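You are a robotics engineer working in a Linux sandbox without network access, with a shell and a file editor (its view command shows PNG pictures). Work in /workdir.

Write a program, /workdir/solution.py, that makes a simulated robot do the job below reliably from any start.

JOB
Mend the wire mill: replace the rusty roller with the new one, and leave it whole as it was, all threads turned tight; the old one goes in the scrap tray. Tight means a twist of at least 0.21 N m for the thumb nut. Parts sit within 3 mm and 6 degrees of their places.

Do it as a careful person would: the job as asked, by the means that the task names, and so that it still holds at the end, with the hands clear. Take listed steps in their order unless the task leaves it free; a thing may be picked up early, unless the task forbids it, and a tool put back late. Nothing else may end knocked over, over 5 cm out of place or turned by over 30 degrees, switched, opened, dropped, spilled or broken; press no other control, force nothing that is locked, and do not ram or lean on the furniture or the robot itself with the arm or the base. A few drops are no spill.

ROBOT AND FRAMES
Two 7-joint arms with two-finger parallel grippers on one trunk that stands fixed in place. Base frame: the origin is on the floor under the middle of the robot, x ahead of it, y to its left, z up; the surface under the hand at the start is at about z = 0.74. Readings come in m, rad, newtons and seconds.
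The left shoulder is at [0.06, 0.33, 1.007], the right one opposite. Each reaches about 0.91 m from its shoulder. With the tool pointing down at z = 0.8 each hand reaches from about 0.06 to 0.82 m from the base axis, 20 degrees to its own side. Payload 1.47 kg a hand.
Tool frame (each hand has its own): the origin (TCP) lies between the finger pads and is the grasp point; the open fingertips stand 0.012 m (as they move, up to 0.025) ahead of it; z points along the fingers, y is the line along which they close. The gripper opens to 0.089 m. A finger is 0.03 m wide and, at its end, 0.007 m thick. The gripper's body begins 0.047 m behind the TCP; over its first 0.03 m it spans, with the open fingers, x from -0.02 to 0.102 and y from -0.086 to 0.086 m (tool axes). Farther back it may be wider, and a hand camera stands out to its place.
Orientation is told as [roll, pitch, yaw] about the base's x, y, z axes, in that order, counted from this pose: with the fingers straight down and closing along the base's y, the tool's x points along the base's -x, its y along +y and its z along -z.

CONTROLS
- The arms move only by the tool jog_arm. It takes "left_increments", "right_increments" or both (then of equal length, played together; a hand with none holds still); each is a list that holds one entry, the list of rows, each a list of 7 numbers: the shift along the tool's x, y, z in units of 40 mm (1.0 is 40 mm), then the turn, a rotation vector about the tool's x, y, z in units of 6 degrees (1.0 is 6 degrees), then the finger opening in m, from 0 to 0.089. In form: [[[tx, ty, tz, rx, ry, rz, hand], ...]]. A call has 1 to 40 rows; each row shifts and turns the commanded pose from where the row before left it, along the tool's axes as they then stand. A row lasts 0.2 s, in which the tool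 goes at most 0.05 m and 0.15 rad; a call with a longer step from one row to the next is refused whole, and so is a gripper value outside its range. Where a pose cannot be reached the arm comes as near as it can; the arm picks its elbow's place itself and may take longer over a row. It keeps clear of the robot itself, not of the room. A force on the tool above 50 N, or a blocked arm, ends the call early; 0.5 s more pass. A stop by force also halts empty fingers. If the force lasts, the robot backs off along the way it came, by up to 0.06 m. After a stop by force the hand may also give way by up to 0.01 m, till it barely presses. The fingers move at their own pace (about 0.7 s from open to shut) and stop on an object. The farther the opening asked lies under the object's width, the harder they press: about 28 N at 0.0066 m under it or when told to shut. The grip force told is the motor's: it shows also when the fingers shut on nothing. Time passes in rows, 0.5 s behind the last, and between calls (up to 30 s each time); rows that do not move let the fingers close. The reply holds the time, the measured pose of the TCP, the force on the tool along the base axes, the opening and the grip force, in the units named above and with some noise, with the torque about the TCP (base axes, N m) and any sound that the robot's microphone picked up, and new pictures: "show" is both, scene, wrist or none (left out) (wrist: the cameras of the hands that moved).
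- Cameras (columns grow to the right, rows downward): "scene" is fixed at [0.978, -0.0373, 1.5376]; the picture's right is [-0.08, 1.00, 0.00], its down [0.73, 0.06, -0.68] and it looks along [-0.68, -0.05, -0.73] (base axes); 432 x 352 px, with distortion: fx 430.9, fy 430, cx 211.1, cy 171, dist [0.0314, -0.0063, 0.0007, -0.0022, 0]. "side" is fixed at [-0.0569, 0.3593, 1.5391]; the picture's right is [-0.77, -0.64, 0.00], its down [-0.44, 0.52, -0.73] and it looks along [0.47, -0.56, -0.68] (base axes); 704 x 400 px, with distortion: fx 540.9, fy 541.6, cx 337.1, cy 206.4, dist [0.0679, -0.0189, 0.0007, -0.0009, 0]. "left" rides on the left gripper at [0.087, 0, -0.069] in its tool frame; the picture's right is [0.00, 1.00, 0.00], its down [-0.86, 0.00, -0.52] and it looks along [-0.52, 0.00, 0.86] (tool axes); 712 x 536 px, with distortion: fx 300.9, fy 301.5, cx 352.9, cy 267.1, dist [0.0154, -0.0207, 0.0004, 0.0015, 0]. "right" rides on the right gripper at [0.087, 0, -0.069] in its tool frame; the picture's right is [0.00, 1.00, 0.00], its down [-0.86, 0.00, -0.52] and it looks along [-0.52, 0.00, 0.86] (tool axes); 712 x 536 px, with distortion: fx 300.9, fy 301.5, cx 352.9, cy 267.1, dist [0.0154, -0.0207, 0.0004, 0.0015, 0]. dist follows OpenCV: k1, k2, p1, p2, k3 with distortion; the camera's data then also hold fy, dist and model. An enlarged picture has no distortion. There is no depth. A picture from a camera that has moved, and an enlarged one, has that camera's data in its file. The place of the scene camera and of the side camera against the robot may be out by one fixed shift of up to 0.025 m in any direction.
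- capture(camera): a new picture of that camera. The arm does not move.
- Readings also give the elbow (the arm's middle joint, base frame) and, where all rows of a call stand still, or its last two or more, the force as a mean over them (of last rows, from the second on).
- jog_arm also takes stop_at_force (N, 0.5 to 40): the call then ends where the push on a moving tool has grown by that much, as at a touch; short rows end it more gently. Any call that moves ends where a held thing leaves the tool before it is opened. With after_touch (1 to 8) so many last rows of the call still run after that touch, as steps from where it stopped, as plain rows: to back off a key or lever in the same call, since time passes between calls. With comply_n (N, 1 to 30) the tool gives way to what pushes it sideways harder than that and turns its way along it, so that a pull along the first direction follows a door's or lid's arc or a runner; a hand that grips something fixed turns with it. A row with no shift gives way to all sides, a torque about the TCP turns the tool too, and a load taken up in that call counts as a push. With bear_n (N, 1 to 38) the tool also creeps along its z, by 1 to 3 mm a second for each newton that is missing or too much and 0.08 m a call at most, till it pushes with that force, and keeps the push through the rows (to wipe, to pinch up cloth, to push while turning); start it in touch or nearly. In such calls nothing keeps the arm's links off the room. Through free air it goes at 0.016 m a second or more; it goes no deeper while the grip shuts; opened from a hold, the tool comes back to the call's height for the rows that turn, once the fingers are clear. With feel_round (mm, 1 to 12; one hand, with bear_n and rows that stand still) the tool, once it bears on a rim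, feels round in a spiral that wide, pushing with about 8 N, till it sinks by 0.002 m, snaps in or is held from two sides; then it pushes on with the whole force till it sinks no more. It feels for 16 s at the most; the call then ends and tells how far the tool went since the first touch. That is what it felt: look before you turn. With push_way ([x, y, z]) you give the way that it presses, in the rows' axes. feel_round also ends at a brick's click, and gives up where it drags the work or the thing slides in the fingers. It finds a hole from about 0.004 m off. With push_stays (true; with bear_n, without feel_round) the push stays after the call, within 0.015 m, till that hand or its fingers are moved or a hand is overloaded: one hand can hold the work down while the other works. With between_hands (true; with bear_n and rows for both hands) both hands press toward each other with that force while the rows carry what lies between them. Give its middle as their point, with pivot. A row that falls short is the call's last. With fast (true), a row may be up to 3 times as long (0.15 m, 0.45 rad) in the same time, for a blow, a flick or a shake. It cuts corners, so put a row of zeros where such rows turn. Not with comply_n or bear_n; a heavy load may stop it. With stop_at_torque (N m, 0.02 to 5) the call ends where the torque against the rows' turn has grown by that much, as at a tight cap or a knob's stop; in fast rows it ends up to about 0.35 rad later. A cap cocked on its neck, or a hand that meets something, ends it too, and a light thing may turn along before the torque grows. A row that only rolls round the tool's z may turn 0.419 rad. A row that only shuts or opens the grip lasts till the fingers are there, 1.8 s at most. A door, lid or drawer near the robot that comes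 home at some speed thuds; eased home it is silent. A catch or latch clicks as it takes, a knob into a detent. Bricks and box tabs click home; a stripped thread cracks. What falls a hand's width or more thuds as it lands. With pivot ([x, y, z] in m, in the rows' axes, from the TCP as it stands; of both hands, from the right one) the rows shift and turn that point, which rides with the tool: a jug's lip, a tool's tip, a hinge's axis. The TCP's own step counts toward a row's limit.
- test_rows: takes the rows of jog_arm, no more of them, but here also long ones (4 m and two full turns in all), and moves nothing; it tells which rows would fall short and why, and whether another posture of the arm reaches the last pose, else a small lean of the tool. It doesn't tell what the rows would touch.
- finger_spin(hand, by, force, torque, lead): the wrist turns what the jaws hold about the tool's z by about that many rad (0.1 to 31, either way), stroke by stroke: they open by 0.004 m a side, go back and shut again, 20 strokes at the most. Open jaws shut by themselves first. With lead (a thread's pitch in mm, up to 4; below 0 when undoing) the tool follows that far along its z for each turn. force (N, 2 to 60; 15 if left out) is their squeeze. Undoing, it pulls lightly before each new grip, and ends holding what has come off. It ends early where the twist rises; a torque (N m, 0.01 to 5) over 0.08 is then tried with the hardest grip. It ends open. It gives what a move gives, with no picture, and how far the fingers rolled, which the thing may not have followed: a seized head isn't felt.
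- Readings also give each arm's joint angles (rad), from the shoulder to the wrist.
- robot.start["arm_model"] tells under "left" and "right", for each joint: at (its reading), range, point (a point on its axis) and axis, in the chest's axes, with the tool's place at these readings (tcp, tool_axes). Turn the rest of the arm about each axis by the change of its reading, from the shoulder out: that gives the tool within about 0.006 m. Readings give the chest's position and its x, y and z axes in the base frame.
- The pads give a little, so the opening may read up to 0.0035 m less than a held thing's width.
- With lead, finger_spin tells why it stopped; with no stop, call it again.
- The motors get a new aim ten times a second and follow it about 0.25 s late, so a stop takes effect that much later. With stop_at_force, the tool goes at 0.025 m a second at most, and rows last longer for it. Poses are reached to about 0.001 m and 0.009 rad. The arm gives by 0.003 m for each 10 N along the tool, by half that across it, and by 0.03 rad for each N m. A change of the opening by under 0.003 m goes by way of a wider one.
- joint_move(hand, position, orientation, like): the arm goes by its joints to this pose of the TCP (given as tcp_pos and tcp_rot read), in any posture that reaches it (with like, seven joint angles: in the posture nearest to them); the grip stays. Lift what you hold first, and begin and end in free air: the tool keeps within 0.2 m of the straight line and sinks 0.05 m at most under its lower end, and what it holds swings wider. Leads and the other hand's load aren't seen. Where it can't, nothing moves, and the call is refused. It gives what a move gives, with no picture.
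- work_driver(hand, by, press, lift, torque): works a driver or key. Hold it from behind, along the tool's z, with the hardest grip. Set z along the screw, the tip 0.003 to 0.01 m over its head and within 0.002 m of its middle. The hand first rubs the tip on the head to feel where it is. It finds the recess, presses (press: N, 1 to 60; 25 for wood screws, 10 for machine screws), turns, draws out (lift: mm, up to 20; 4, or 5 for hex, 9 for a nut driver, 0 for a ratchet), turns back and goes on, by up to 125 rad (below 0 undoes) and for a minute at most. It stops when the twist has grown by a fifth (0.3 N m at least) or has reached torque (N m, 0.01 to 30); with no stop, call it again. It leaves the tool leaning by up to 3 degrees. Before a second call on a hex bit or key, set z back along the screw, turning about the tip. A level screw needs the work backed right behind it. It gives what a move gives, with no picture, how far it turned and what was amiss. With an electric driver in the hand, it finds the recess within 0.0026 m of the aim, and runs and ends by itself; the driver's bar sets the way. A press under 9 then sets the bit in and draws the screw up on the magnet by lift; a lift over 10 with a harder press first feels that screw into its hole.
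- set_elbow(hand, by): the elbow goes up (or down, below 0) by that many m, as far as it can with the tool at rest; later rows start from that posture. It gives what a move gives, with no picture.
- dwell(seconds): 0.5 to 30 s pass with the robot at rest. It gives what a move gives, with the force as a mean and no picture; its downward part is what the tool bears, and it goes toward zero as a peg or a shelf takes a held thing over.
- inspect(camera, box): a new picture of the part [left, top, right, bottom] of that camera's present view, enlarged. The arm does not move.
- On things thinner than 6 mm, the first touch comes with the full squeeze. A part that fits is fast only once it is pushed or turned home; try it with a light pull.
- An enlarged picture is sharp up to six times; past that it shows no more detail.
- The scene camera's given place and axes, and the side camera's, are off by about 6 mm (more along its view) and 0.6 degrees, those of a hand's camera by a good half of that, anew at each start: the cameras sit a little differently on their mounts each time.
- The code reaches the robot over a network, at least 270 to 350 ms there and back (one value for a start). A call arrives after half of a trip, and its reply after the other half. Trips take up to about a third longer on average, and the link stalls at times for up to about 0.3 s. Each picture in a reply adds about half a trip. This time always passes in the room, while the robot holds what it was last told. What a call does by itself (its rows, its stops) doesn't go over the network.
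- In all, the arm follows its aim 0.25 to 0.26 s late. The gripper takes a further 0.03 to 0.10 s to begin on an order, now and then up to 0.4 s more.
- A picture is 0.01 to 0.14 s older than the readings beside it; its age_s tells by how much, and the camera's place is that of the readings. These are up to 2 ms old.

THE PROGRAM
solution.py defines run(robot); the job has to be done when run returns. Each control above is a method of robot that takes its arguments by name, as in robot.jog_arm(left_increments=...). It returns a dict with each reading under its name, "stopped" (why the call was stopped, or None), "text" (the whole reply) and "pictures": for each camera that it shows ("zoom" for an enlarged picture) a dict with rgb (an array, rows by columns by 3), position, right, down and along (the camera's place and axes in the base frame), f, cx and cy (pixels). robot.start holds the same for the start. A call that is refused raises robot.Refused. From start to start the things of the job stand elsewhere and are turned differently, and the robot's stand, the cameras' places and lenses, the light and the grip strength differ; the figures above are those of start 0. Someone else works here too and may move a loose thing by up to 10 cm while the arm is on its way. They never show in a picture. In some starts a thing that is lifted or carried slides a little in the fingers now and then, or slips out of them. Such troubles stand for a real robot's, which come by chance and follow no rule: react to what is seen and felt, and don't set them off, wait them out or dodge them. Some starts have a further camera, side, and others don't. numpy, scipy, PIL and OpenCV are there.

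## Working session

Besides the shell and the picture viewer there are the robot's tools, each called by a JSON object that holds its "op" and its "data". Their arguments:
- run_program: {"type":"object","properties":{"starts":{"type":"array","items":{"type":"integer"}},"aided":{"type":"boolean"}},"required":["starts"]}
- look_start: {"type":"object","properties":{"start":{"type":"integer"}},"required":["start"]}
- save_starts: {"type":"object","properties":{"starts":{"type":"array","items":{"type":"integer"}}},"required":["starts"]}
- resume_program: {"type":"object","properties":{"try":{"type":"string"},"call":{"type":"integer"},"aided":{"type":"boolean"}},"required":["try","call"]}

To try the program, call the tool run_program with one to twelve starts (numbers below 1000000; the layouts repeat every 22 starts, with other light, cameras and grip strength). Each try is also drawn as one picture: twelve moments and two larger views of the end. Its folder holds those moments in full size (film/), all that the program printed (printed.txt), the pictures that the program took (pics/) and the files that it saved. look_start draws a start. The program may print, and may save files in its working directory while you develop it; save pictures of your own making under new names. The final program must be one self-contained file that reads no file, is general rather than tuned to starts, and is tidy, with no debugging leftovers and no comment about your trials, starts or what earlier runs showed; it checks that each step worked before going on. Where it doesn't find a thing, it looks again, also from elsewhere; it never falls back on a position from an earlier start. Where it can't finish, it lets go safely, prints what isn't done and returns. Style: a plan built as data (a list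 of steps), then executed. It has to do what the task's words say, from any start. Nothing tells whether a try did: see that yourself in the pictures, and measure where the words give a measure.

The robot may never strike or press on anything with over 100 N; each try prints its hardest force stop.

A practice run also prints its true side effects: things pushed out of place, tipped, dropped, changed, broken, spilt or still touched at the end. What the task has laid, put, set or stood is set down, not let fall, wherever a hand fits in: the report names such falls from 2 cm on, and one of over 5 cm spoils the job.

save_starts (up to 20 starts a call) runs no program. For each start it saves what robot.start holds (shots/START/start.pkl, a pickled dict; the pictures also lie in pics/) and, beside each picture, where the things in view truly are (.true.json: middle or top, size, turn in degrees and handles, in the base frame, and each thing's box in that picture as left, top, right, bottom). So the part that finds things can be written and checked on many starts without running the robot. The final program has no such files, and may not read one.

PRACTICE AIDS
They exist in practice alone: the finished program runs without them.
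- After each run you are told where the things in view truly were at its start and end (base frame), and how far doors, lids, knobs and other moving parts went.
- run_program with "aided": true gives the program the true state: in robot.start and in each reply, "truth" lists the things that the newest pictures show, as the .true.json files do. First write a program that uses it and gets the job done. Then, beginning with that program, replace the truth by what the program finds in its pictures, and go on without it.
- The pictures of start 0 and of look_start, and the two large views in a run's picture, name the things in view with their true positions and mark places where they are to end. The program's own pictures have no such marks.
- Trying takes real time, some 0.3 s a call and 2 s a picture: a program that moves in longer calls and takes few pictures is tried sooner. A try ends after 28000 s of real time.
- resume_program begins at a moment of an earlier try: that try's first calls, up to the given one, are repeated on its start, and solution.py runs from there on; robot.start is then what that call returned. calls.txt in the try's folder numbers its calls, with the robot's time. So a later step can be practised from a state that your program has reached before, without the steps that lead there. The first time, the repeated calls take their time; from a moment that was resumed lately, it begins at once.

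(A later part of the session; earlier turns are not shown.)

```bash
cd /workdir && cat src/e_job.py
```

```text
# ------------------------------------------------------------------ taking and leaving parts

GRIP_HEIGHT = 16.5 * MM                 # of the tool over a part's origin
SHALLOW_GRIP = 20 * MM                  # leaves more room to turn a part over
HOVER = 0.075
STEEPEST = 58 * DEG                     # slant of the hand
RAMP = 0.2                              # slope of the fingers' way from which one is under the part
WORK_AREA = np.array([0.32, 0.245])     # along and across the mill, from its middle
PITCHES = [tilt(pitch=angle * DEG) for angle in (0, -15, 15, -32, 32, -45, 45, 56)]
ROOMS = [(12, 17), (7, 17), (6, 10), (2, 10), (2, 6)]   # mm round the hand; mm of play in the jaws

# A way to take a part. The grip is the tool's pose in the part's frame, and the width is that of
# the part between the fingers. A direct way leads straight to the part's goal.
Way = namedtuple("Way", "cost arm grip width direct opening")


def bite(shape, grip):
    """How far a grip has a part's core inside the edges of the finger pads."""
    x, _, z = apply(inv(grip), shape.core).T
    return np.minimum(FINGER_TIP - z, 15 * MM - np.abs(x)).max()


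def eased_up(tool, height):
    """A tool pose raised by a height, but no nearer to either finger's side."""
    across = tool[:3, 1]
    up = np.array([0, 0, 1]) - across * across[2]
    return pose(up * height / up[2]) @ tool


def grips(part, place):
    """Yields the cost, the grip and the width for each way to put the fingers round a part."""
    shape = part.shape
    pitches, shifts = (PITCHES[:1], [0]) if part.mounted else (PITCHES, shape.shifts)
    heights = [GRIP_HEIGHT] + [SHALLOW_GRIP] * int(lean(place) > 20 * DEG)
    for span in shape.spans @ place[:3, :3].T:
        width = round(norm(span), 3)
        if abs(span[2]) > width * (0.1 if part.mounted else 0.55):
            continue
        level = pose(place[:3, 3], np.arctan2(-span[0], span[1])) @ tilt(np.arcsin(span[2] / width))
        along = (level if shape is NUT else place)[:3, 0]
        for pitch, shift, height in product(pitches, shifts, heights):
            tool = pose(along * shift) @ level @ pitch @ pose((0, 0, height)) @ DOWN
            lift = max(TABLE_HEIGHT + MM - apply(tool, hand_hull(width + 0.01))[:, 2].min(), 0)
            grip, slant = inv(place) @ eased_up(tool, lift), lean(tool @ DOWN)
            depth, body = bite(shape, grip), apply(inv(grip), shape.skin)
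            if slant < STEEPEST and depth > 3 * MM and (body[:, 2].min() > -0.04 or all(
                    solid.distance(body).min() > 3 * MM for solid in [*PALM, CAMERA])):
                yield 50 * abs(shift) + 3 * slant + 150 * max(8 * MM - depth, 0), grip, width


def releases(shape, grip, width, steepest=STEEPEST):
    """The lies in which a hand with this grip can set a part on the table, as (lean, up) pairs.

    A part that falls the last bit must not do so onto a finger, or it rolls down it.
    """
    ups = shape.ups @ grip[:3, :3]
    fall = ((apply(inv(grip), shape.hull) @ ups.T).min(axis=0)
            - (hand_hull(round(width, 3)) @ ups.T).min(axis=0))
    possible = (-ups[:, 2] > np.cos(steepest)) & (fall < np.where(abs(ups[:, 1]) > RAMP, 0, 7 * MM))
    costs = shape.leans + 0.1 * ups[:, 2] + 20 * np.maximum(fall, 0)
    return [(shape.leans[k], shape.ups[k]) for k in np.argsort(costs) if possible[k]]


class Handling(Bench):
    """Picking parts up wherever they lie, and putting them down on the table."""

    def misgiving(self, tool):
        """What it costs to go for a pose again, or for one like it, that has not worked out."""
        return sum(4 * np.exp(-distance(tool, other) / 0.02) for other in self.failed)

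    def nearest_goal(self, arm, grip, goals, terrain):
        """The cost and the pose of the goal that suits an upright hand with this grip best."""
        found = [(np.inf, None)]
        for goal in goals:
            tool = goal @ grip
            if (-tool[2, 2] > np.cos(10 * DEG) and arm.strain(tool) <= 1
                    and terrain.headroom(tool, hand_skin(AJAR), 4 * MM) > -MM):
                found.append((arm.strain(tool) + 3 * lean(tool @ DOWN), goal))
        return min(found, key=lambda option: option[0])

    def prospects(self, part, place, goals, arms):
        """The ways to take a part that lies like this, the best first, not minding what is near.

        Next best to a direct way is one that can lay the part down more nearly the right way up.
        """
        found, terrain = [], self.terrain(part)
        for cost, grip, width in grips(part, place):
            lies = releases(part.shape, grip, width, STEEPEST - 3 * DEG)
            detour = 4 + 8 * (lies[0][0] if lies else TURN)
            for arm in [self.fitter] if part.mounted else self.arms:
                onward, _ = self.nearest_goal(arm, grip, goals * (arm in arms), terrain)
                total = cost + min(onward, detour) + (arm is not self.busy)
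                found.append(Way(total, arm, grip, width, onward < detour, None))
        return sorted(found, key=lambda way: way.cost)

    def fitted(self, way, part, place):
        """A way with its opening and its full cost, or None if the hand cannot get there."""
        tool, terrain = place @ way.grip, self.terrain(part)
        strain = way.arm.strain(tool)
        for crowding, (margin, room) in enumerate(ROOMS if strain <= 1 else []):
            opening = round(way.width + room * MM, 3)
            lift = max(0, *(MM - terrain.headroom(tool @ pose((0, 0, -back)), hand_skin(opening),
                                                  margin * MM) for back in (0, 0.025, 0.05, HOVER)))
            grip = inv(place) @ eased_up(tool, lift)
            if lift < 6 * MM and bite(part.shape, grip) > 3 * MM:
                cost = way.cost + strain + 0.5 * crowding + 100 * lift + self.misgiving(tool)
                return way._replace(cost=cost, grip=grip, opening=opening)
        return None

    def choose(self, part, ways):
        """The best way to take a part where it is, or None. The hand prefers to stay put."""
        choice = None
        for way in ways:
            if choice and way.cost - 1 > choice.cost:
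                break
            way = self.fitted(way, part, part.pose)
            if way:
                way = way._replace(cost=way.cost - self.is_before(way.arm, part, way.grip))
                choice = way if not choice or way.cost < choice.cost else choice
        return choice

    def can_take(self, part):
        return self.choose(part, self.prospects(part, part.pose, [], ())) is not None

    def in_tray(self, part):
        return apart(part.pose, self.tray.pose) < 0.04

    def fetch(self, part, goals, arms):
        """Gets a part into one of these hands so that it can be brought to one of the goals.

        If need be, the part is first turned the right way up, or laid somewhere else. Where
        that takes more than one turn, the hand varies its grip and its spot.
        """
        for turn in range(8):
            way = self.take(part, goals, arms)
            if way.direct:
                return way.arm
            release = self.park(way.arm, goals, arms)
            if turn:
                self.failed.append(release)
        raise Trouble(f"the {part.name} does not come to lie well")

    def take(self, part, goals=(), arms=()):
        """Picks a part up, once it has been seen from close by. Returns the way that it did."""
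        seen = False
        for _ in range(12):
            way = self.choose(part, self.prospects(part, part.pose, list(goals), arms))
            note("way", part.name, way and (way.arm.side, "cost %.2f" % way.cost, way.direct, way.opening, describe(part.pose @ way.grip @ DOWN)))  #DEV
            if way is None:
                self.make_room(part)
                seen = False
                continue
            self.failed.append(part.pose @ way.grip)
            if seen and self.is_before(way.arm, part, way.grip):
                self.pick(way, part)
                self.failed.pop()
                return way
            doubts = len(self.mistaken)
            seen = self.approach(way.arm, part, way.grip, way.opening)
            if len(self.mistaken) == doubts:
                self.failed.pop()
        raise Trouble(f"the {part.name} is not to be caught")

    def before(self, arm, part, grip):
        return arm.behind(part.pose @ grip, 0.1 if part.mounted else HOVER)

    def is_before(self, arm, part, grip):
        return arm is self.busy and arm.miss(self.before(arm, part, grip)) < 12 * MM

    def approach(self, arm, part, grip, opening):
        """Holds the open hand before a part and looks. Tells whether it was seen from there."""
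        before = self.before(arm, part, grip)
        starts = [arm.behind(before, back) for back in (0, 0.03, 0.06, 0.09)]
        self.travel(arm, next((start for start in starts if self.terrain().headroom(
            start, arm.skin(), 6 * MM) > 0), before))
        arm.grip(opening)
        arm.settle(before, 10 * MM)
        view = self.look(arm)
        if part.mounted:
            self.check_seat(part, view)
            return True
        seen = self.follow_up(part, view)
        if part.mounted:
            raise Trouble(f"the {part.name} is back in its seat")
        if part.fell_at is not None:
            self.keep_track(view, part.pose[:2, 3], 0.15, but=part)
        return seen

    def reach_in(self, arm, tool):
        """Brings the hand from before a pose to it. Tells whether nothing was in the way."""
        back = min(norm(arm.tool[:3, 3] - tool[:3, 3]), HOVER)
        arm.settle(arm.behind(tool, back), 2 * MM)
        return not (arm.feel(arm.behind(tool, 0.6 * back), 5) or arm.feel(tool, 5))

    def pick(self, way, part):
        arm, tool = way.arm, part.pose @ way.grip
        arm.grip(way.opening)
        if not self.reach_in(arm, tool):
            arm.follow([arm.behind(arm.tool, 0.04)], 0.015)
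            raise Trouble(f"the fingers met something on their way to the {part.name}")
        arm.settle(tool, 0.7 * MM)
        arm.grip(min(SHUT, round(way.width - 0.01, 3)))
        if not arm.holds_something():
            raise Trouble(f"the fingers missed the {part.name}")
        arm.load, arm.hold = part, inv(arm.tool) @ part.pose
        arm.hold[1, 3] = 0
        # The bridge is so long that the fingers still find an end of it after it has been moved.
        if (part.shape is BRIDGE and not part.mounted and part.fell_at is None
                and self.check_hold(arm)[1] < CERTAIN):
            self.let_go(arm)
            part.fell_at = part.pose[:2, 3]
            raise Trouble("the bridge is not gripped by its middle")
        part.mounted = False
        if not self.lift_out(arm):
            raise Trouble(f"the {part.name} is stuck")

    def make_room(self, part):
        """Lays aside a loose part that crowds this one; if there is none, drags this one away."""
        for other in self.standing(part):
            if (other in self.parts and not other.mounted and not self.in_tray(other)
                    and self.gap(part, part.pose, [other]) < 0.02 and self.can_take(other)):
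                return self.park(self.take(other).arm)
        if part.mounted:
            raise Trouble(f"the way to the {part.name} is blocked")
        return self.drag(part)

    def drags(self, part):
        """Yields the cost, the arm, the tool's pose and the shift for ways to drag a part."""
        terrain, skin = self.terrain(part), apply(part.pose, part.shape.skin)
        middle = part.pose[:2, 3]
        top = (*middle, skin[norm(skin[:, :2] - middle, axis=1) < 16 * MM, 2].max())
        shifts = []
        for shift in ring(0.05, 0, 16):
            path = np.concatenate([skin + shift * share for share in (0.2, 0.4, 0.7, 1)])
            rubbing = np.mean(terrain.heights(path) > path[:, 2] + 2 * MM)
            crowding = np.mean([terrain.heights(skin + shift, margin) > TABLE_HEIGHT + MM
                                for margin in (0.006, 0.018, 0.03)])
            overhang = self.outside(skin + shift, 0.03).max()
            shifts.append((20 * rubbing + 2 * crowding + 20 * overhang, shift))
        shifts.sort(key=lambda option: option[0])

        def fits(tool):
            return arm.strain(tool) <= 1 and terrain.headroom(tool, hand_skin(0), 2 * MM) > 0

        angles = grid(range(0, 360, 15), (0, -5, 5, -12, 12, -25, 25), (0, 20, 40)) * DEG
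        for arm, (yaw, roll, pitch) in product(self.arms, angles):
            tool = (pose(top, heading(self.mill.pose) + yaw) @ tilt(roll) @ tilt(pitch=pitch)
                    @ pose((-14 * MM * (pitch > 0), 0, FINGER_TIP)) @ DOWN)
            if fits(tool) and fits(tool @ pose((0, 0, -HOVER / 2))):
                effort = arm.strain(tool) + pitch + 2 * abs(roll) + self.misgiving(tool)
                yield from islice(((cost + effort, arm, tool, shift) for cost, shift in shifts[:5]
                                   if fits(pose(shift / 2) @ tool) and fits(pose(shift) @ tool)), 1)

    def drag(self, part):
        """Presses the shut fingertips on a part that they cannot grip, and draws it free."""
        options = list(self.drags(part))
        if not options:
            self.doubt(part)
            raise Trouble(f"no hand could get at the {part.name}")
        _, arm, tool, shift = min(options, key=lambda option: option[0])
        note("drag", part.name, arm.side, "cost %.2f" % _, describe(tool @ DOWN), shift)  #DEV
        before = part.pose
        self.failed.append(tool)
        if (not self.approach(arm, part, inv(before) @ tool, OPEN)
                or norm(part.pose[:3, 3] - before[:3, 3]) > 6 * MM):
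            self.failed.pop()
            return
        tool = pose(part.pose[:3, 3] - before[:3, 3]) @ tool
        arm.grip(0.0)
        if self.reach_in(arm, raised(tool, 8 * MM)) and arm.feel(raised(tool, -8 * MM), 3, 2 * MM):
            arm.follow([raised(arm.tool, -(3 if part.shape is NUT else 5) * MM)])
            for _ in range(4):
                rest = (tool - arm.tool)[:3, 3] * (1, 1, 0) + shift
                if not arm.follow([pose(rest) @ arm.tool], 5 * MM, stop_at_force=15):
                    break
                arm.follow([raised(arm.tool, 2.5 * MM)])
            part.pose = pose((arm.tool - tool)[:3, 3] * (1, 1, 0)) @ part.pose
        part.fell_at = part.pose[:2, 3]
        arm.follow([arm.behind(arm.tool, height) for height in (0.01, HOVER)], 0.025)
        arm.grip(OPEN)
        self.follow_up(part, self.look(arm))

    def depth(self, part, place):
        """How far a part must rise from a place till it is clear of all round it."""
        return 3 * MM - self.terrain(part).headroom(place, part.shape.skin, 4 * MM)

    def lift_out(self, arm):
        """Lifts the held part gently out of whatever it is in. Tells whether it came free."""
        start, depth = arm.tool, self.depth(arm.load, arm.tool @ arm.hold)
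        for _ in range(3 * (depth > 5 * MM)):
< truncated lines 293-454 >
...2, 3)), ring(1.2 * MM, 0, 6), ring(2.4 * MM, 0, 8)]


class Job(Handling):
    """The steps of the repair. Each starts from what is known, so it can be run again."""

    def survey(self):
        """Finds the mill, picks the arm that will work on it, then finds the other things."""
        mill = self.mill
        for arm in self.arms:
            arm.swing(arm.rest())
        self.find(mill, self.views, np.array([0.55, 0.0]), 0.6)
        for part in self.mounted():
            part.pose = self.seat(part)
        studs = [self.seat(part) for part in self.parts if part.shape is NUT]
        self.fitter = min(self.arms, key=lambda arm: max(arm.polar(stud)[0] for stud in studs))
        arm, centre = self.fitter, mill.pose[:2, 3]
        for wind in np.array([60, 140, 220, 300]) * DEG:
            self.travel(arm, arm.lookout(centre, SURVEY_HEIGHT, wind))
            self.views.insert(0, self.look(arm))
        leeway = spread(12, 12, 5, yaw=3)
        mill.pose = max((mill.pose, spun(mill.pose, np.pi)), key=lambda guess: sum(
            self.sight(mill, view, guess, leeway).score for view in self.views[:4]))
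        self.calibrate(self.views)
        self.find_leaflet(self.views)
        for thing in (self.tray, self.things["new roller"]):
            self.find(thing, self.views, centre, 0.4)

    # -- out of the mill and into it

    def take_out(self, name):
        """Lifts a part out of the mill and lays it on the table."""
        part = self.things[name]
        for _ in range(4):
            if not part.mounted and self.gap(part, part.pose) > 0.015:
                return
            self.park(self.take(part).arm)
        raise Trouble(f"the {name} does not come to lie clear of the other things")

    def scrap(self, name):
        """Lays a part in the scrap tray."""
        part = self.things[name]

        def places():
            floor = TABLE_HEIGHT + 4 * MM
            return [part.shape.resting(self.tray.pose @ turn @ tilt(roll * DEG), floor)
                    for turn in self.tray.shape.symmetries for roll in range(0, 360, 15)]

        if part.fell_at is not None and self.in_tray(part) and not self.can_take(part):
            return self.check_scrapped(part, next(self.lookouts(part.pose[:2, 3])))
        arm = self.fetch(part, places(), self.arms)
        for _ in range(4):
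            _, place = self.nearest_goal(arm, inv(arm.hold), places(), self.terrain())
            if place is None:
                raise Trouble("this hand cannot get into the scrap tray")
            self.travel(arm, arm.above(place @ inv(arm.hold), 0.05))
            view, _ = self.check_hold(arm)
            before = self.tray.pose
            if not self.follow_up(self.tray, view):
                continue
            place = self.tray.pose @ inv(before) @ place
            self.travel(arm, arm.above(place @ inv(arm.hold), 0.04))
            if self.lower(arm, place):
                self.let_go(arm)
                part.fell_at = None
                return self.check_scrapped(part, self.look(arm))
        raise Trouble(f"the {name} does not go into the scrap tray")

    def check_scrapped(self, part, view):
        leeway = levelled(spread(8, 10, 3, 8, 3, 6), part.pose)
        found = best([self.sight(part, view, part.pose @ tilt(roll * DEG), leeway)
                      for roll in (0, -20, 20, -40, 40)])
        tray = self.sight(self.tray, view, self.tray.pose, spread(6, 6, 1, yaw=4))
        if min(found.score, tray.score) < 0.5:
            part.lose(part.pose)
            raise Trouble(f"the {part.name} is not seen in the scrap tray")

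    def fetch_for_seat(self, part):
        """Gets a part into the fitter's hand, ready to go into its seat the way round it was."""
        seat = self.seat(part)
        seats = [seat] if part.shape is BRIDGE else [seat @ turn for turn in part.shape.symmetries]
        arm = self.fetch(part, seats, [self.fitter])
        _, nearest = self.nearest_goal(arm, inv(arm.hold), seats, self.terrain())
        if nearest is not None:
            arm.hold = arm.hold @ inv(nearest) @ seat
        return arm

    def line_up(self, arm, nudge):
        """Holds a part just over its seat, off by a nudge. Returns the tool's pose at the seat."""
        part = arm.load
        _, score = self.check_hold(arm)
        if score < FAINT or lean(arm.hold @ DOWN) > 12 * DEG:
            raise Trouble(f"the {part.name} does not lie well in the hand")
        seat = self.seat(part) @ pose(nudge)
        if part.shape is NUT:
            seat = pose(seat[:3, 3], heading(arm.tool @ arm.hold))
        depth = self.depth(part, self.seat(part))
        over = arm.leant_in(raised(seat @ inv(arm.hold), depth))
        arm.settle(raised(over, 4 * MM), 0.9 * MM)
        arm.settle(over)
        return raised(over, -depth)

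    def slide_in(self, arm, tool):
        """Lowers the hand till something holds it. Tells whether the part is in its seat then."""
        entered = arm.tool[2, 3] - 9 * MM
        for _ in range(8):
            before = arm.tool[2, 3]
            force, aim = (5, entered - 2 * MM) if before > entered else (12, tool[2, 3] - 4 * MM)
            arm.feel(raised(arm.tool, aim - before), force, 2.5 * MM)
            if arm.tool[2, 3] < tool[2, 3] + 1.5 * MM or arm.tool[2, 3] > before - 0.7 * MM:
                break
        note("put in", untwist(inv(tool) @ arm.tool) / np.repeat([MM, DEG], 3))  #DEV
        return arm.tool[2, 3] < tool[2, 3] + 2.5 * MM

    def put_in(self, name):
        """Lowers a roller or the bridge into its seat."""
        part = self.things[name]
        if part.mounted:
            return self.look_at_seat(part)
        arm, seat = self.fetch_for_seat(part), self.seat(part)
        self.travel(arm, arm.above(seat @ inv(arm.hold), self.depth(part, seat) + 0.012))
        for nudge in NUDGES:
            if self.slide_in(arm, self.line_up(arm, nudge)):
                part.mounted, part.pose, part.fell_at = True, seat, None
                self.let_go(arm)
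                return self.look_at_seat(part)
            if not self.lift_out(arm):
                break
        raise Trouble(f"the {name} does not go into its seat")

    def look_at_seat(self, part):
        arm, wind = self.fitter, np.clip(self.fitter.polar(self.fitter.tool)[3], 1, TURN - 1)
        self.travel(arm, arm.lookout(part.pose[:2, 3], max(part.pose[2, 3] + 0.09, 0.93), wind))
        self.check_seat(part, self.look(arm))

    # -- threads

    def on_nut(self, nut):
        """The tool's pose, at its present yaw, for a nut on its stud."""
        height = GRIP_HEIGHT + np.clip(nut.height, 0, THREAD_LENGTH)
        return pose(self.seat(nut)[:3, 3] + [0, 0, height], heading(self.fitter.tool @ DOWN)) @ DOWN

    def over_stud(self, nut, way, height):
        """The tool's pose over a nut's seat, wound back for a turn this way."""
        place = self.fitter.polar(raised(self.seat(nut), GRIP_HEIGHT + height))[:3]
        return self.fitter.drawn_in(self.fitter.unpolar(*place, np.pi + way * 110 * DEG))

    def go_to_nut(self, nut, way):
        """Brings the open fingers round a nut on its stud."""
        arm = self.fitter
        self.travel(arm, self.over_stud(nut, way, 0.045))
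        arm.grip(OPEN)
        arm.settle(self.over_stud(nut, way, 0.025), 1.2 * MM)
        if arm.feel(self.on_nut(nut), 5):
            raise Trouble(f"the fingers met something on their way to the {nut.name}")

    def regrip(self, nut, way, room):
        """Takes a fresh grip on a nut, with room to turn it so far this way."""
        arm = self.fitter
        arm.roll(-way * min(arm.roll_room(-way), max(room - arm.roll_room(way), 0)), AJAR)
        arm.settle(self.on_nut(nut), 0.9 * MM)
        arm.grip(SHUT)
        if not arm.holds_something():
            nut.lose(nut.pose)
            raise Trouble(f"the fingers missed the {nut.name}")

    def stroke(self, nut, way, longest=TURN, **stop):
        """Turns a nut as far as the wrist goes. Tells whether a stop ended the turn."""
        arm = self.fitter
        self.regrip(nut, way, longest)
        angle = way * min(arm.roll_room(way), longest)
        # A nut that comes off must not be pressed back, or it catches in its thread again.
        advance = angle / TURN * THREAD_PITCH - (way < 0) * 0.5 * MM
        turned, stopped = arm.roll(angle, SHUT, advance, **stop)
        nut.height -= turned / TURN * THREAD_PITCH
        note("stroke", nut.name, "turned %.2f height %.2f" % (turned, nut.height / MM), stopped)  #DEV
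        return stopped

    def comes_off(self):
        """Pulls lightly at the nut in the hand."""
        arm = self.fitter
        start = arm.tool
        stopped = arm.follow([arm.leant_in(raised(start, 5.5 * MM))], 2 * MM, stop_at_force=5)
        return not stopped and arm.tool[2, 3] > start[2, 3] + 3 * MM

    def unscrew(self, name):
        """Turns a nut off its stud and lays it on the table."""
        nut, arm = self.things[name], self.fitter
        if not nut.mounted:
            return self.take_out(name)
        self.go_to_nut(nut, -1)
        for _ in range(16):
            if nut.height > THREAD_LENGTH + 1.5 * MM:
                self.stroke(nut, 1, 2.5)
                nut.height = THREAD_LENGTH - 2 * MM
            self.stroke(nut, -1)
            hold = inv(arm.tool) @ raised(self.seat(nut), min(nut.height, THREAD_LENGTH))
            if nut.height > THREAD_LENGTH - 2.5 * MM and self.comes_off():
                nut.mounted, arm.load, arm.hold = False, nut, hold
                return self.park(arm)
        raise Trouble(f"the {name} does not come off")

    def start_thread(self, nut):
        """Sets a nut on its stud and turns it till the thread holds it."""
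        arm = self.fetch_for_seat(nut)
        for nudge in NUDGES:
            self.travel(arm, self.over_stud(nut, 1, 0.028))
            tool = self.line_up(arm, nudge)
            if not arm.feel(raised(tool, THREAD_LENGTH - 5 * MM), 3, 1.5 * MM):
                continue
            note("on stud", untwist(inv(tool) @ arm.tool) / np.repeat([MM, DEG], 3))  #DEV
            axis, before = pose((arm.tool @ arm.hold)[:3, 3]), arm.last_joint
            turns = [axis @ pose((0, 0, -angle / TURN * THREAD_PITCH), -angle) @ inv(axis)
                     for angle in np.arange(1, 27) * 0.13]
            with suppress(Trouble):     # the thread may have caught even if the turn is cut short
                arm.follow([arm.leant_in(turn @ arm.tool) for turn in turns], stop_at_force=25)
            if not self.comes_off():
                nut.mounted, nut.pose, nut.fell_at = True, self.seat(nut), None
                nut.height = THREAD_LENGTH - (arm.last_joint - before) / TURN * THREAD_PITCH
                arm.load = arm.hold = None
                return
        raise Trouble(f"the {nut.name} does not take to its thread")

    def screw_on(self, name):
        """Runs a nut down its stud till it bears on the bridge."""
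        nut = self.things[name]
        if nut.mounted:
            self.go_to_nut(nut, 1)
        else:
            self.start_thread(nut)
        for _ in range(12):
            if self.stroke(nut, 1, stop_at_torque=SNUG) and nut.height < 1.5 * MM:
                break
        nut.height = 0
        self.let_go(self.fitter)
        self.look_at_seat(nut)

    def tighten(self, name):
        """Turns a nut that is down, bit by bit, till it bears well over the twist asked for."""
        nut, arm = self.things[name], self.fitter
        if not nut.mounted or nut.height > 1.5 * MM:
            self.screw_on(name)
        self.go_to_nut(nut, 1)
        for wanted in TIGHT:
            self.regrip(nut, 1, 2.5)
            twists = [0.0]
            while len(twists) < 22 and np.mean(twists[-2:]) < wanted:
                arm.roll(0.16 if twists[-1] < wanted - 0.12 else 0.07, SHUT, rate=0.08)
                twists.append(arm.torque)
            note("twists", twists)  #DEV
            if np.mean(twists[-2:]) >= wanted:
                self.let_go(arm)
                self.look_at_seat(nut)
                return print(f"The {name} bears {np.mean(twists[-2:]):.2f} N m.")
        raise Trouble(f"the {name} does not get tight")

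    def withdraw(self):
        """Leaves both hands empty and clear of everything."""
        arm = self.busy or self.arms[0]
        if arm.load and arm.holds_something():
            arm.feel(raised(arm.tool, TABLE_HEIGHT - arm.tool[2, 3]), 5)
        if arm.opening <= SHUT:
            self.let_go(arm)
        self.travel(arm, arm.rest())


# ------------------------------------------------------------------ the plan

PLAN = [
    ("find the mill, the scrap tray and the new roller", Job.survey, ()),
    ("unscrew the crank-side nut", Job.unscrew, ("crank-side nut",)),
    ("unscrew the other nut", Job.unscrew, ("other nut",)),
    ("lift off the bridge", Job.take_out, ("bridge",)),
    ("take out the grooved roller", Job.take_out, ("grooved roller",)),
    ("lay the rusty roller in the scrap tray", Job.scrap, ("rusty roller",)),
    ("put in the new roller", Job.put_in, ("new roller",)),
    ("put back the grooved roller", Job.put_in, ("grooved roller",)),
    ("put back the bridge", Job.put_in, ("bridge",)),
    ("screw on the crank-side nut", Job.screw_on, ("crank-side nut",)),
    ("screw on the other nut", Job.screw_on, ("other nut",)),
    ("tighten the other nut", Job.tighten, ("other nut",)),
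    ("tighten the crank-side nut", Job.tighten, ("crank-side nut",)),
]
ATTEMPTS = 8                            # at one step
SEARCHES = 3                            # all round, for a thing that is missing


def attempt(robot, what, *actions):
    """Runs actions. If they do not work, prints why and returns that trouble."""
    note("=====", what)  #DEV
    try:
        for action in actions:
            action()
    except (Trouble, robot.Refused) as trouble:
        print(f"An attempt to {what} failed: {trouble}.")
        note("TROUBLE", what, trouble)  #DEV
        return trouble
    return None


def carry_out(robot, job, what, step, names):
    """Tries a step till it has worked. Tells whether it has."""
    job.failed, job.mistaken, searches = [], [], 0
    for _ in range(ATTEMPTS):
        trouble = attempt(robot, what, partial(job.get_ready, *names), partial(step, job, *names))
        searches += isinstance(trouble, Missing)
        if trouble is None or searches == SEARCHES:
            break
    return trouble is None


def run(robot):
    job = Job(robot)
    note_job(job)  #DEV
    for number, entry in enumerate(PLAN):
        if not carry_out(robot, job, *entry):
            attempt(robot, "put down what is in the hand", job.free_hand)
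            print("Not done:", "; ".join(what for what, _, _ in PLAN[number:]) + ".")
            break
    else:
        print("The mill is mended.")
    for _ in range(ATTEMPTS):
        if attempt(robot, "withdraw the hand", job.withdraw) is None:
            break
```

```bash
cd /workdir && sed -n 290,456p src/e_job.py
```

```text
        """Lifts the held part gently out of whatever it is in. Tells whether it came free."""
        start, depth = arm.tool, self.depth(arm.load, arm.tool @ arm.hold)
        for _ in range(3 * (depth > 5 * MM)):
            left = start[2, 3] + depth - arm.tool[2, 3]
            if not arm.feel(arm.above(arm.tool, left + 2 * MM), 16):
                break
        return arm.tool[2, 3] > start[2, 3] + depth - 6 * MM

    def check_hold(self, arm):
        """Measures how the part lies in the hand. Returns the view and the score of the fit."""
        view, part = self.look(arm), arm.load
        if part.shape is NUT:
            close, loose = spread(2, 2, 1.5, 2, 2), spread(7, 7, 5, 12, 12)
        else:
            close, loose = (turned(leeway, arm.hold) for leeway in (
                spread(3, 1, 2, 4, 3, 1.5), spread(12, 1, 8, 12, 14, 2)))
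        found = Sighting(0, arm.tool @ arm.hold)
        for leeway in (close, loose, close):
            sighting = self.sight(part, view, found.pose, leeway)
            if sighting.score > found.score + 0.02:
                found = sighting
        if found.score > FAINT:
            arm.hold = inv(arm.tool) @ found.pose
        note("hold", part.name, "%.2f" % found.score, untwist(arm.hold @ DOWN) / np.repeat([MM, DEG], 3))  #DEV
        return view, found.score

    def lower(self, arm, goal):
        """Sets the held part down at a pose. Tells whether it met the surface there."""
        tool = goal @ inv(arm.hold)
        for height, step in ((10 * MM, 5 * MM), (-9 * MM, 2 * MM)):
            touched = arm.feel(raised(tool, height), 4, step)
            if touched:
                break
        note("lowered", touched, describe(arm.tool @ arm.hold), "%.1f" % ((arm.tool[2, 3] - tool[2, 3]) / MM))  #DEV
        if touched and arm.tool[2, 3] - tool[2, 3] < 8 * MM:
            return True
        arm.follow([arm.above(arm.tool, 0.03)], 0.015)
        return False

    def let_go(self, arm):
        """Opens the fingers and draws the hand back, the lower finger first going aside."""
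        if arm.load and not arm.load.mounted:
            arm.load.pose = arm.load.shape.plain(arm.tool @ arm.hold)
        arm.load = arm.hold = None
        across = arm.tool[:3, 1]
        if lean(arm.tool @ DOWN) > 12 * DEG and abs(across[2]) < RAMP:
            arm.follow([raised(arm.tool, 1.5 * MM)])
        arm.grip(arm.clear)
        if abs(across[2]) > RAMP:
            arm.follow([pose(across * across[2] * (-18, -18, 5) * MM) @ arm.tool], 4 * MM)
        arm.follow([arm.behind(arm.tool, height) for height in (0.01, 0.02, 0.03, HOVER)], 0.025)
        arm.grip(max(arm.opening, AJAR - MM))

    def outside(self, points, margin=0.0):
        """How far points are beyond the part of the table that is known to be there."""
        local = np.abs(apply(inv(self.mill.pose), points)[:, :2])
        return np.maximum((local - WORK_AREA).max(axis=1) + margin, 0)

    def free_spots(self, arm, up):
        """Yields poses on bare table where this hand can leave its part, the best first."""
        part, terrain, held = arm.load, self.terrain(), arm.tool @ arm.hold
        lie = part.shape.resting(righted(pose(-held[:3, 3]) @ held, up))
        along, across = (np.arange(-end, end, 0.015) for end in WORK_AREA)
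        centres = apply(self.mill.pose, grid(along, across, 0))
        other = next(other for other in self.arms if other is not arm)
        shared = norm(centres[:, :2] - other.shoulder[:2], axis=1) < 0.78
        outline = apply(lie, part.shape.skin[::len(part.shape.skin) // 30]) * (1, 1, 0)
        near_leaflet = 0 if self.leaflet.pose is None else ramp(
            apply(inv(self.leaflet.pose), centres)[:, 1], -0.25, -0.1)
        spots = []
        for turn in np.arange(-180, 180, 15) * DEG:
            points = (centres[:, None] + apply(pose(yaw=turn), outline)).reshape(-1, 3)
            edge, rough, *heights = [values.reshape(len(centres), -1) for values in (
                self.outside(points, 0.06), self.roughness(points),
                *(terrain.heights(points, margin) for margin in (0.018, 0.03, 0.04)))]
            crowding = (np.max(heights, axis=2) > TABLE_HEIGHT + MM).sum(axis=0)
            costs = (norm(centres[:, :2] - held[:2, 3], axis=1) + 0.04 * abs(turn) + 0.15 * shared
                     + 0.4 * rough.mean(axis=1) + 0.1 * crowding ** 2 + 2 * edge.max(axis=1)
                     + 0.08 * near_leaflet)
            spots += [(costs[k], *centres[k, :2], turn)
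                      for k in np.flatnonzero((crowding < 3) & (edge.max(axis=1) < 0.06))]
        for _, x, y, turn in sorted(spots):
            spot = pose((x, y, 0), turn) @ lie
            tool = spot @ inv(arm.hold)
            if (arm.strain(tool) < 0.88 and self.misgiving(tool) < 0.2
                    and terrain.headroom(tool, hand_skin(arm.clear), 0.015) > -8 * MM):
                yield spot

    def best_spot(self, arm, goals, arms):
        """A free spot for the held part, from which it can be taken on towards its goals."""
        part, grip = arm.load, inv(arm.hold)
        for up in [up for _, up in releases(part.shape, grip, arm.width)[:4]] + [-grip[:3, 2]]:
            spots = self.free_spots(arm, up)
            first = next(spots, None)
            if first is None:
                continue
            after = inv(first) @ part.shape.lying(first)
            ways = self.prospects(part, first @ after, goals, arms) if goals else []
            ways = [way for way in ways[:8] if way.cost < ways[0].cost + 2]
            for spot in chain([first], spots) if ways else ():
                if any(way.arm.strain(spot @ after @ way.grip) < 0.95
                       and self.fitted(way, part, spot @ after) for way in ways):
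                    return spot
            return first
        raise Trouble(f"there is no free spot for the {part.name}")

    def park(self, arm, goals=(), arms=()):
        """Puts the held part down, as nearly upright as it can. Returns the pose it let go at."""
        part = arm.load
        if part.fell_at is not None:
            self.check_hold(arm)
        for _ in range(4):
            spot = self.best_spot(arm, goals, arms)
            note("spot", part.name, describe(inv(self.mill.pose) @ spot), describe(spot @ inv(arm.hold) @ DOWN))  #DEV
            self.failed.append(spot @ inv(arm.hold))
            self.travel(arm, arm.above(spot @ inv(arm.hold), 0.04))
            _, score = self.check_hold(arm)
            arm.settle(arm.above(spot @ inv(arm.hold), 0.035), 3 * MM)
            if self.lower(arm, spot):
                release = self.failed.pop()
                self.let_go(arm)
                part.pose = part.shape.lying(part.pose)
                if part.fell_at is not None or score < FOUND or lean(part.shape.plain(spot)) > DEG:
                    part.fell_at = spot[:2, 3]
                if self.follow_up(part, self.look(arm)) and lean(part.pose) < DEG:
                    part.fell_at = None
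                return release
        raise Trouble(f"the {part.name} does not come down on the table")

    def check_seat(self, part, view):
        """Makes sure by a view that a part sits in its seat; if not, it counts as fallen."""
        seat = self.seat(part)
        score, found = best([self.sight(part, view, spun(seat, turn), spread(3, 3, 3, 2, 2, 2))
                             for turn in (0, np.pi)])
        if (score < 0.5 or norm(found[:3, 3] - seat[:3, 3]) > 3 * MM
                or self.is_reversed(part, found)):
            part.lose(seat)
            raise Trouble(f"the {part.name} is not seen in its seat")

    def free_hand(self):
        """Puts down what a hand still holds, or notes that it has lost it."""
        arm = self.busy
        if arm and arm.load:
            part, place = arm.load, arm.tool @ arm.hold
            if arm.holds_something() and self.lift_out(arm):
                self.park(arm)
                part.fell_at = part.pose[:2, 3]
            else:
                self.let_go(arm)
                part.lose(place)
        elif arm and arm.opening <= SHUT:
            self.let_go(arm)

    def get_ready(self, *names):
        """Frees the hand, and looks for those of these parts that have gone astray."""
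        self.free_hand()
        for part in map(self.things.get, names):
            if part.pose is None:
                self.find(part, [], part.fell_at, 0.3)


# ------------------------------------------------------------------ the job's steps

SNUG, TIGHT = 0.15, (0.33, 0.3, 0.27)   # N m; the lower twists are for fingers that slip
NUDGES = np.r_[np.zeros((2, 3)), ring(1.2 * MM, 0, 6), ring(2.4 * MM, 0, 8)]
```

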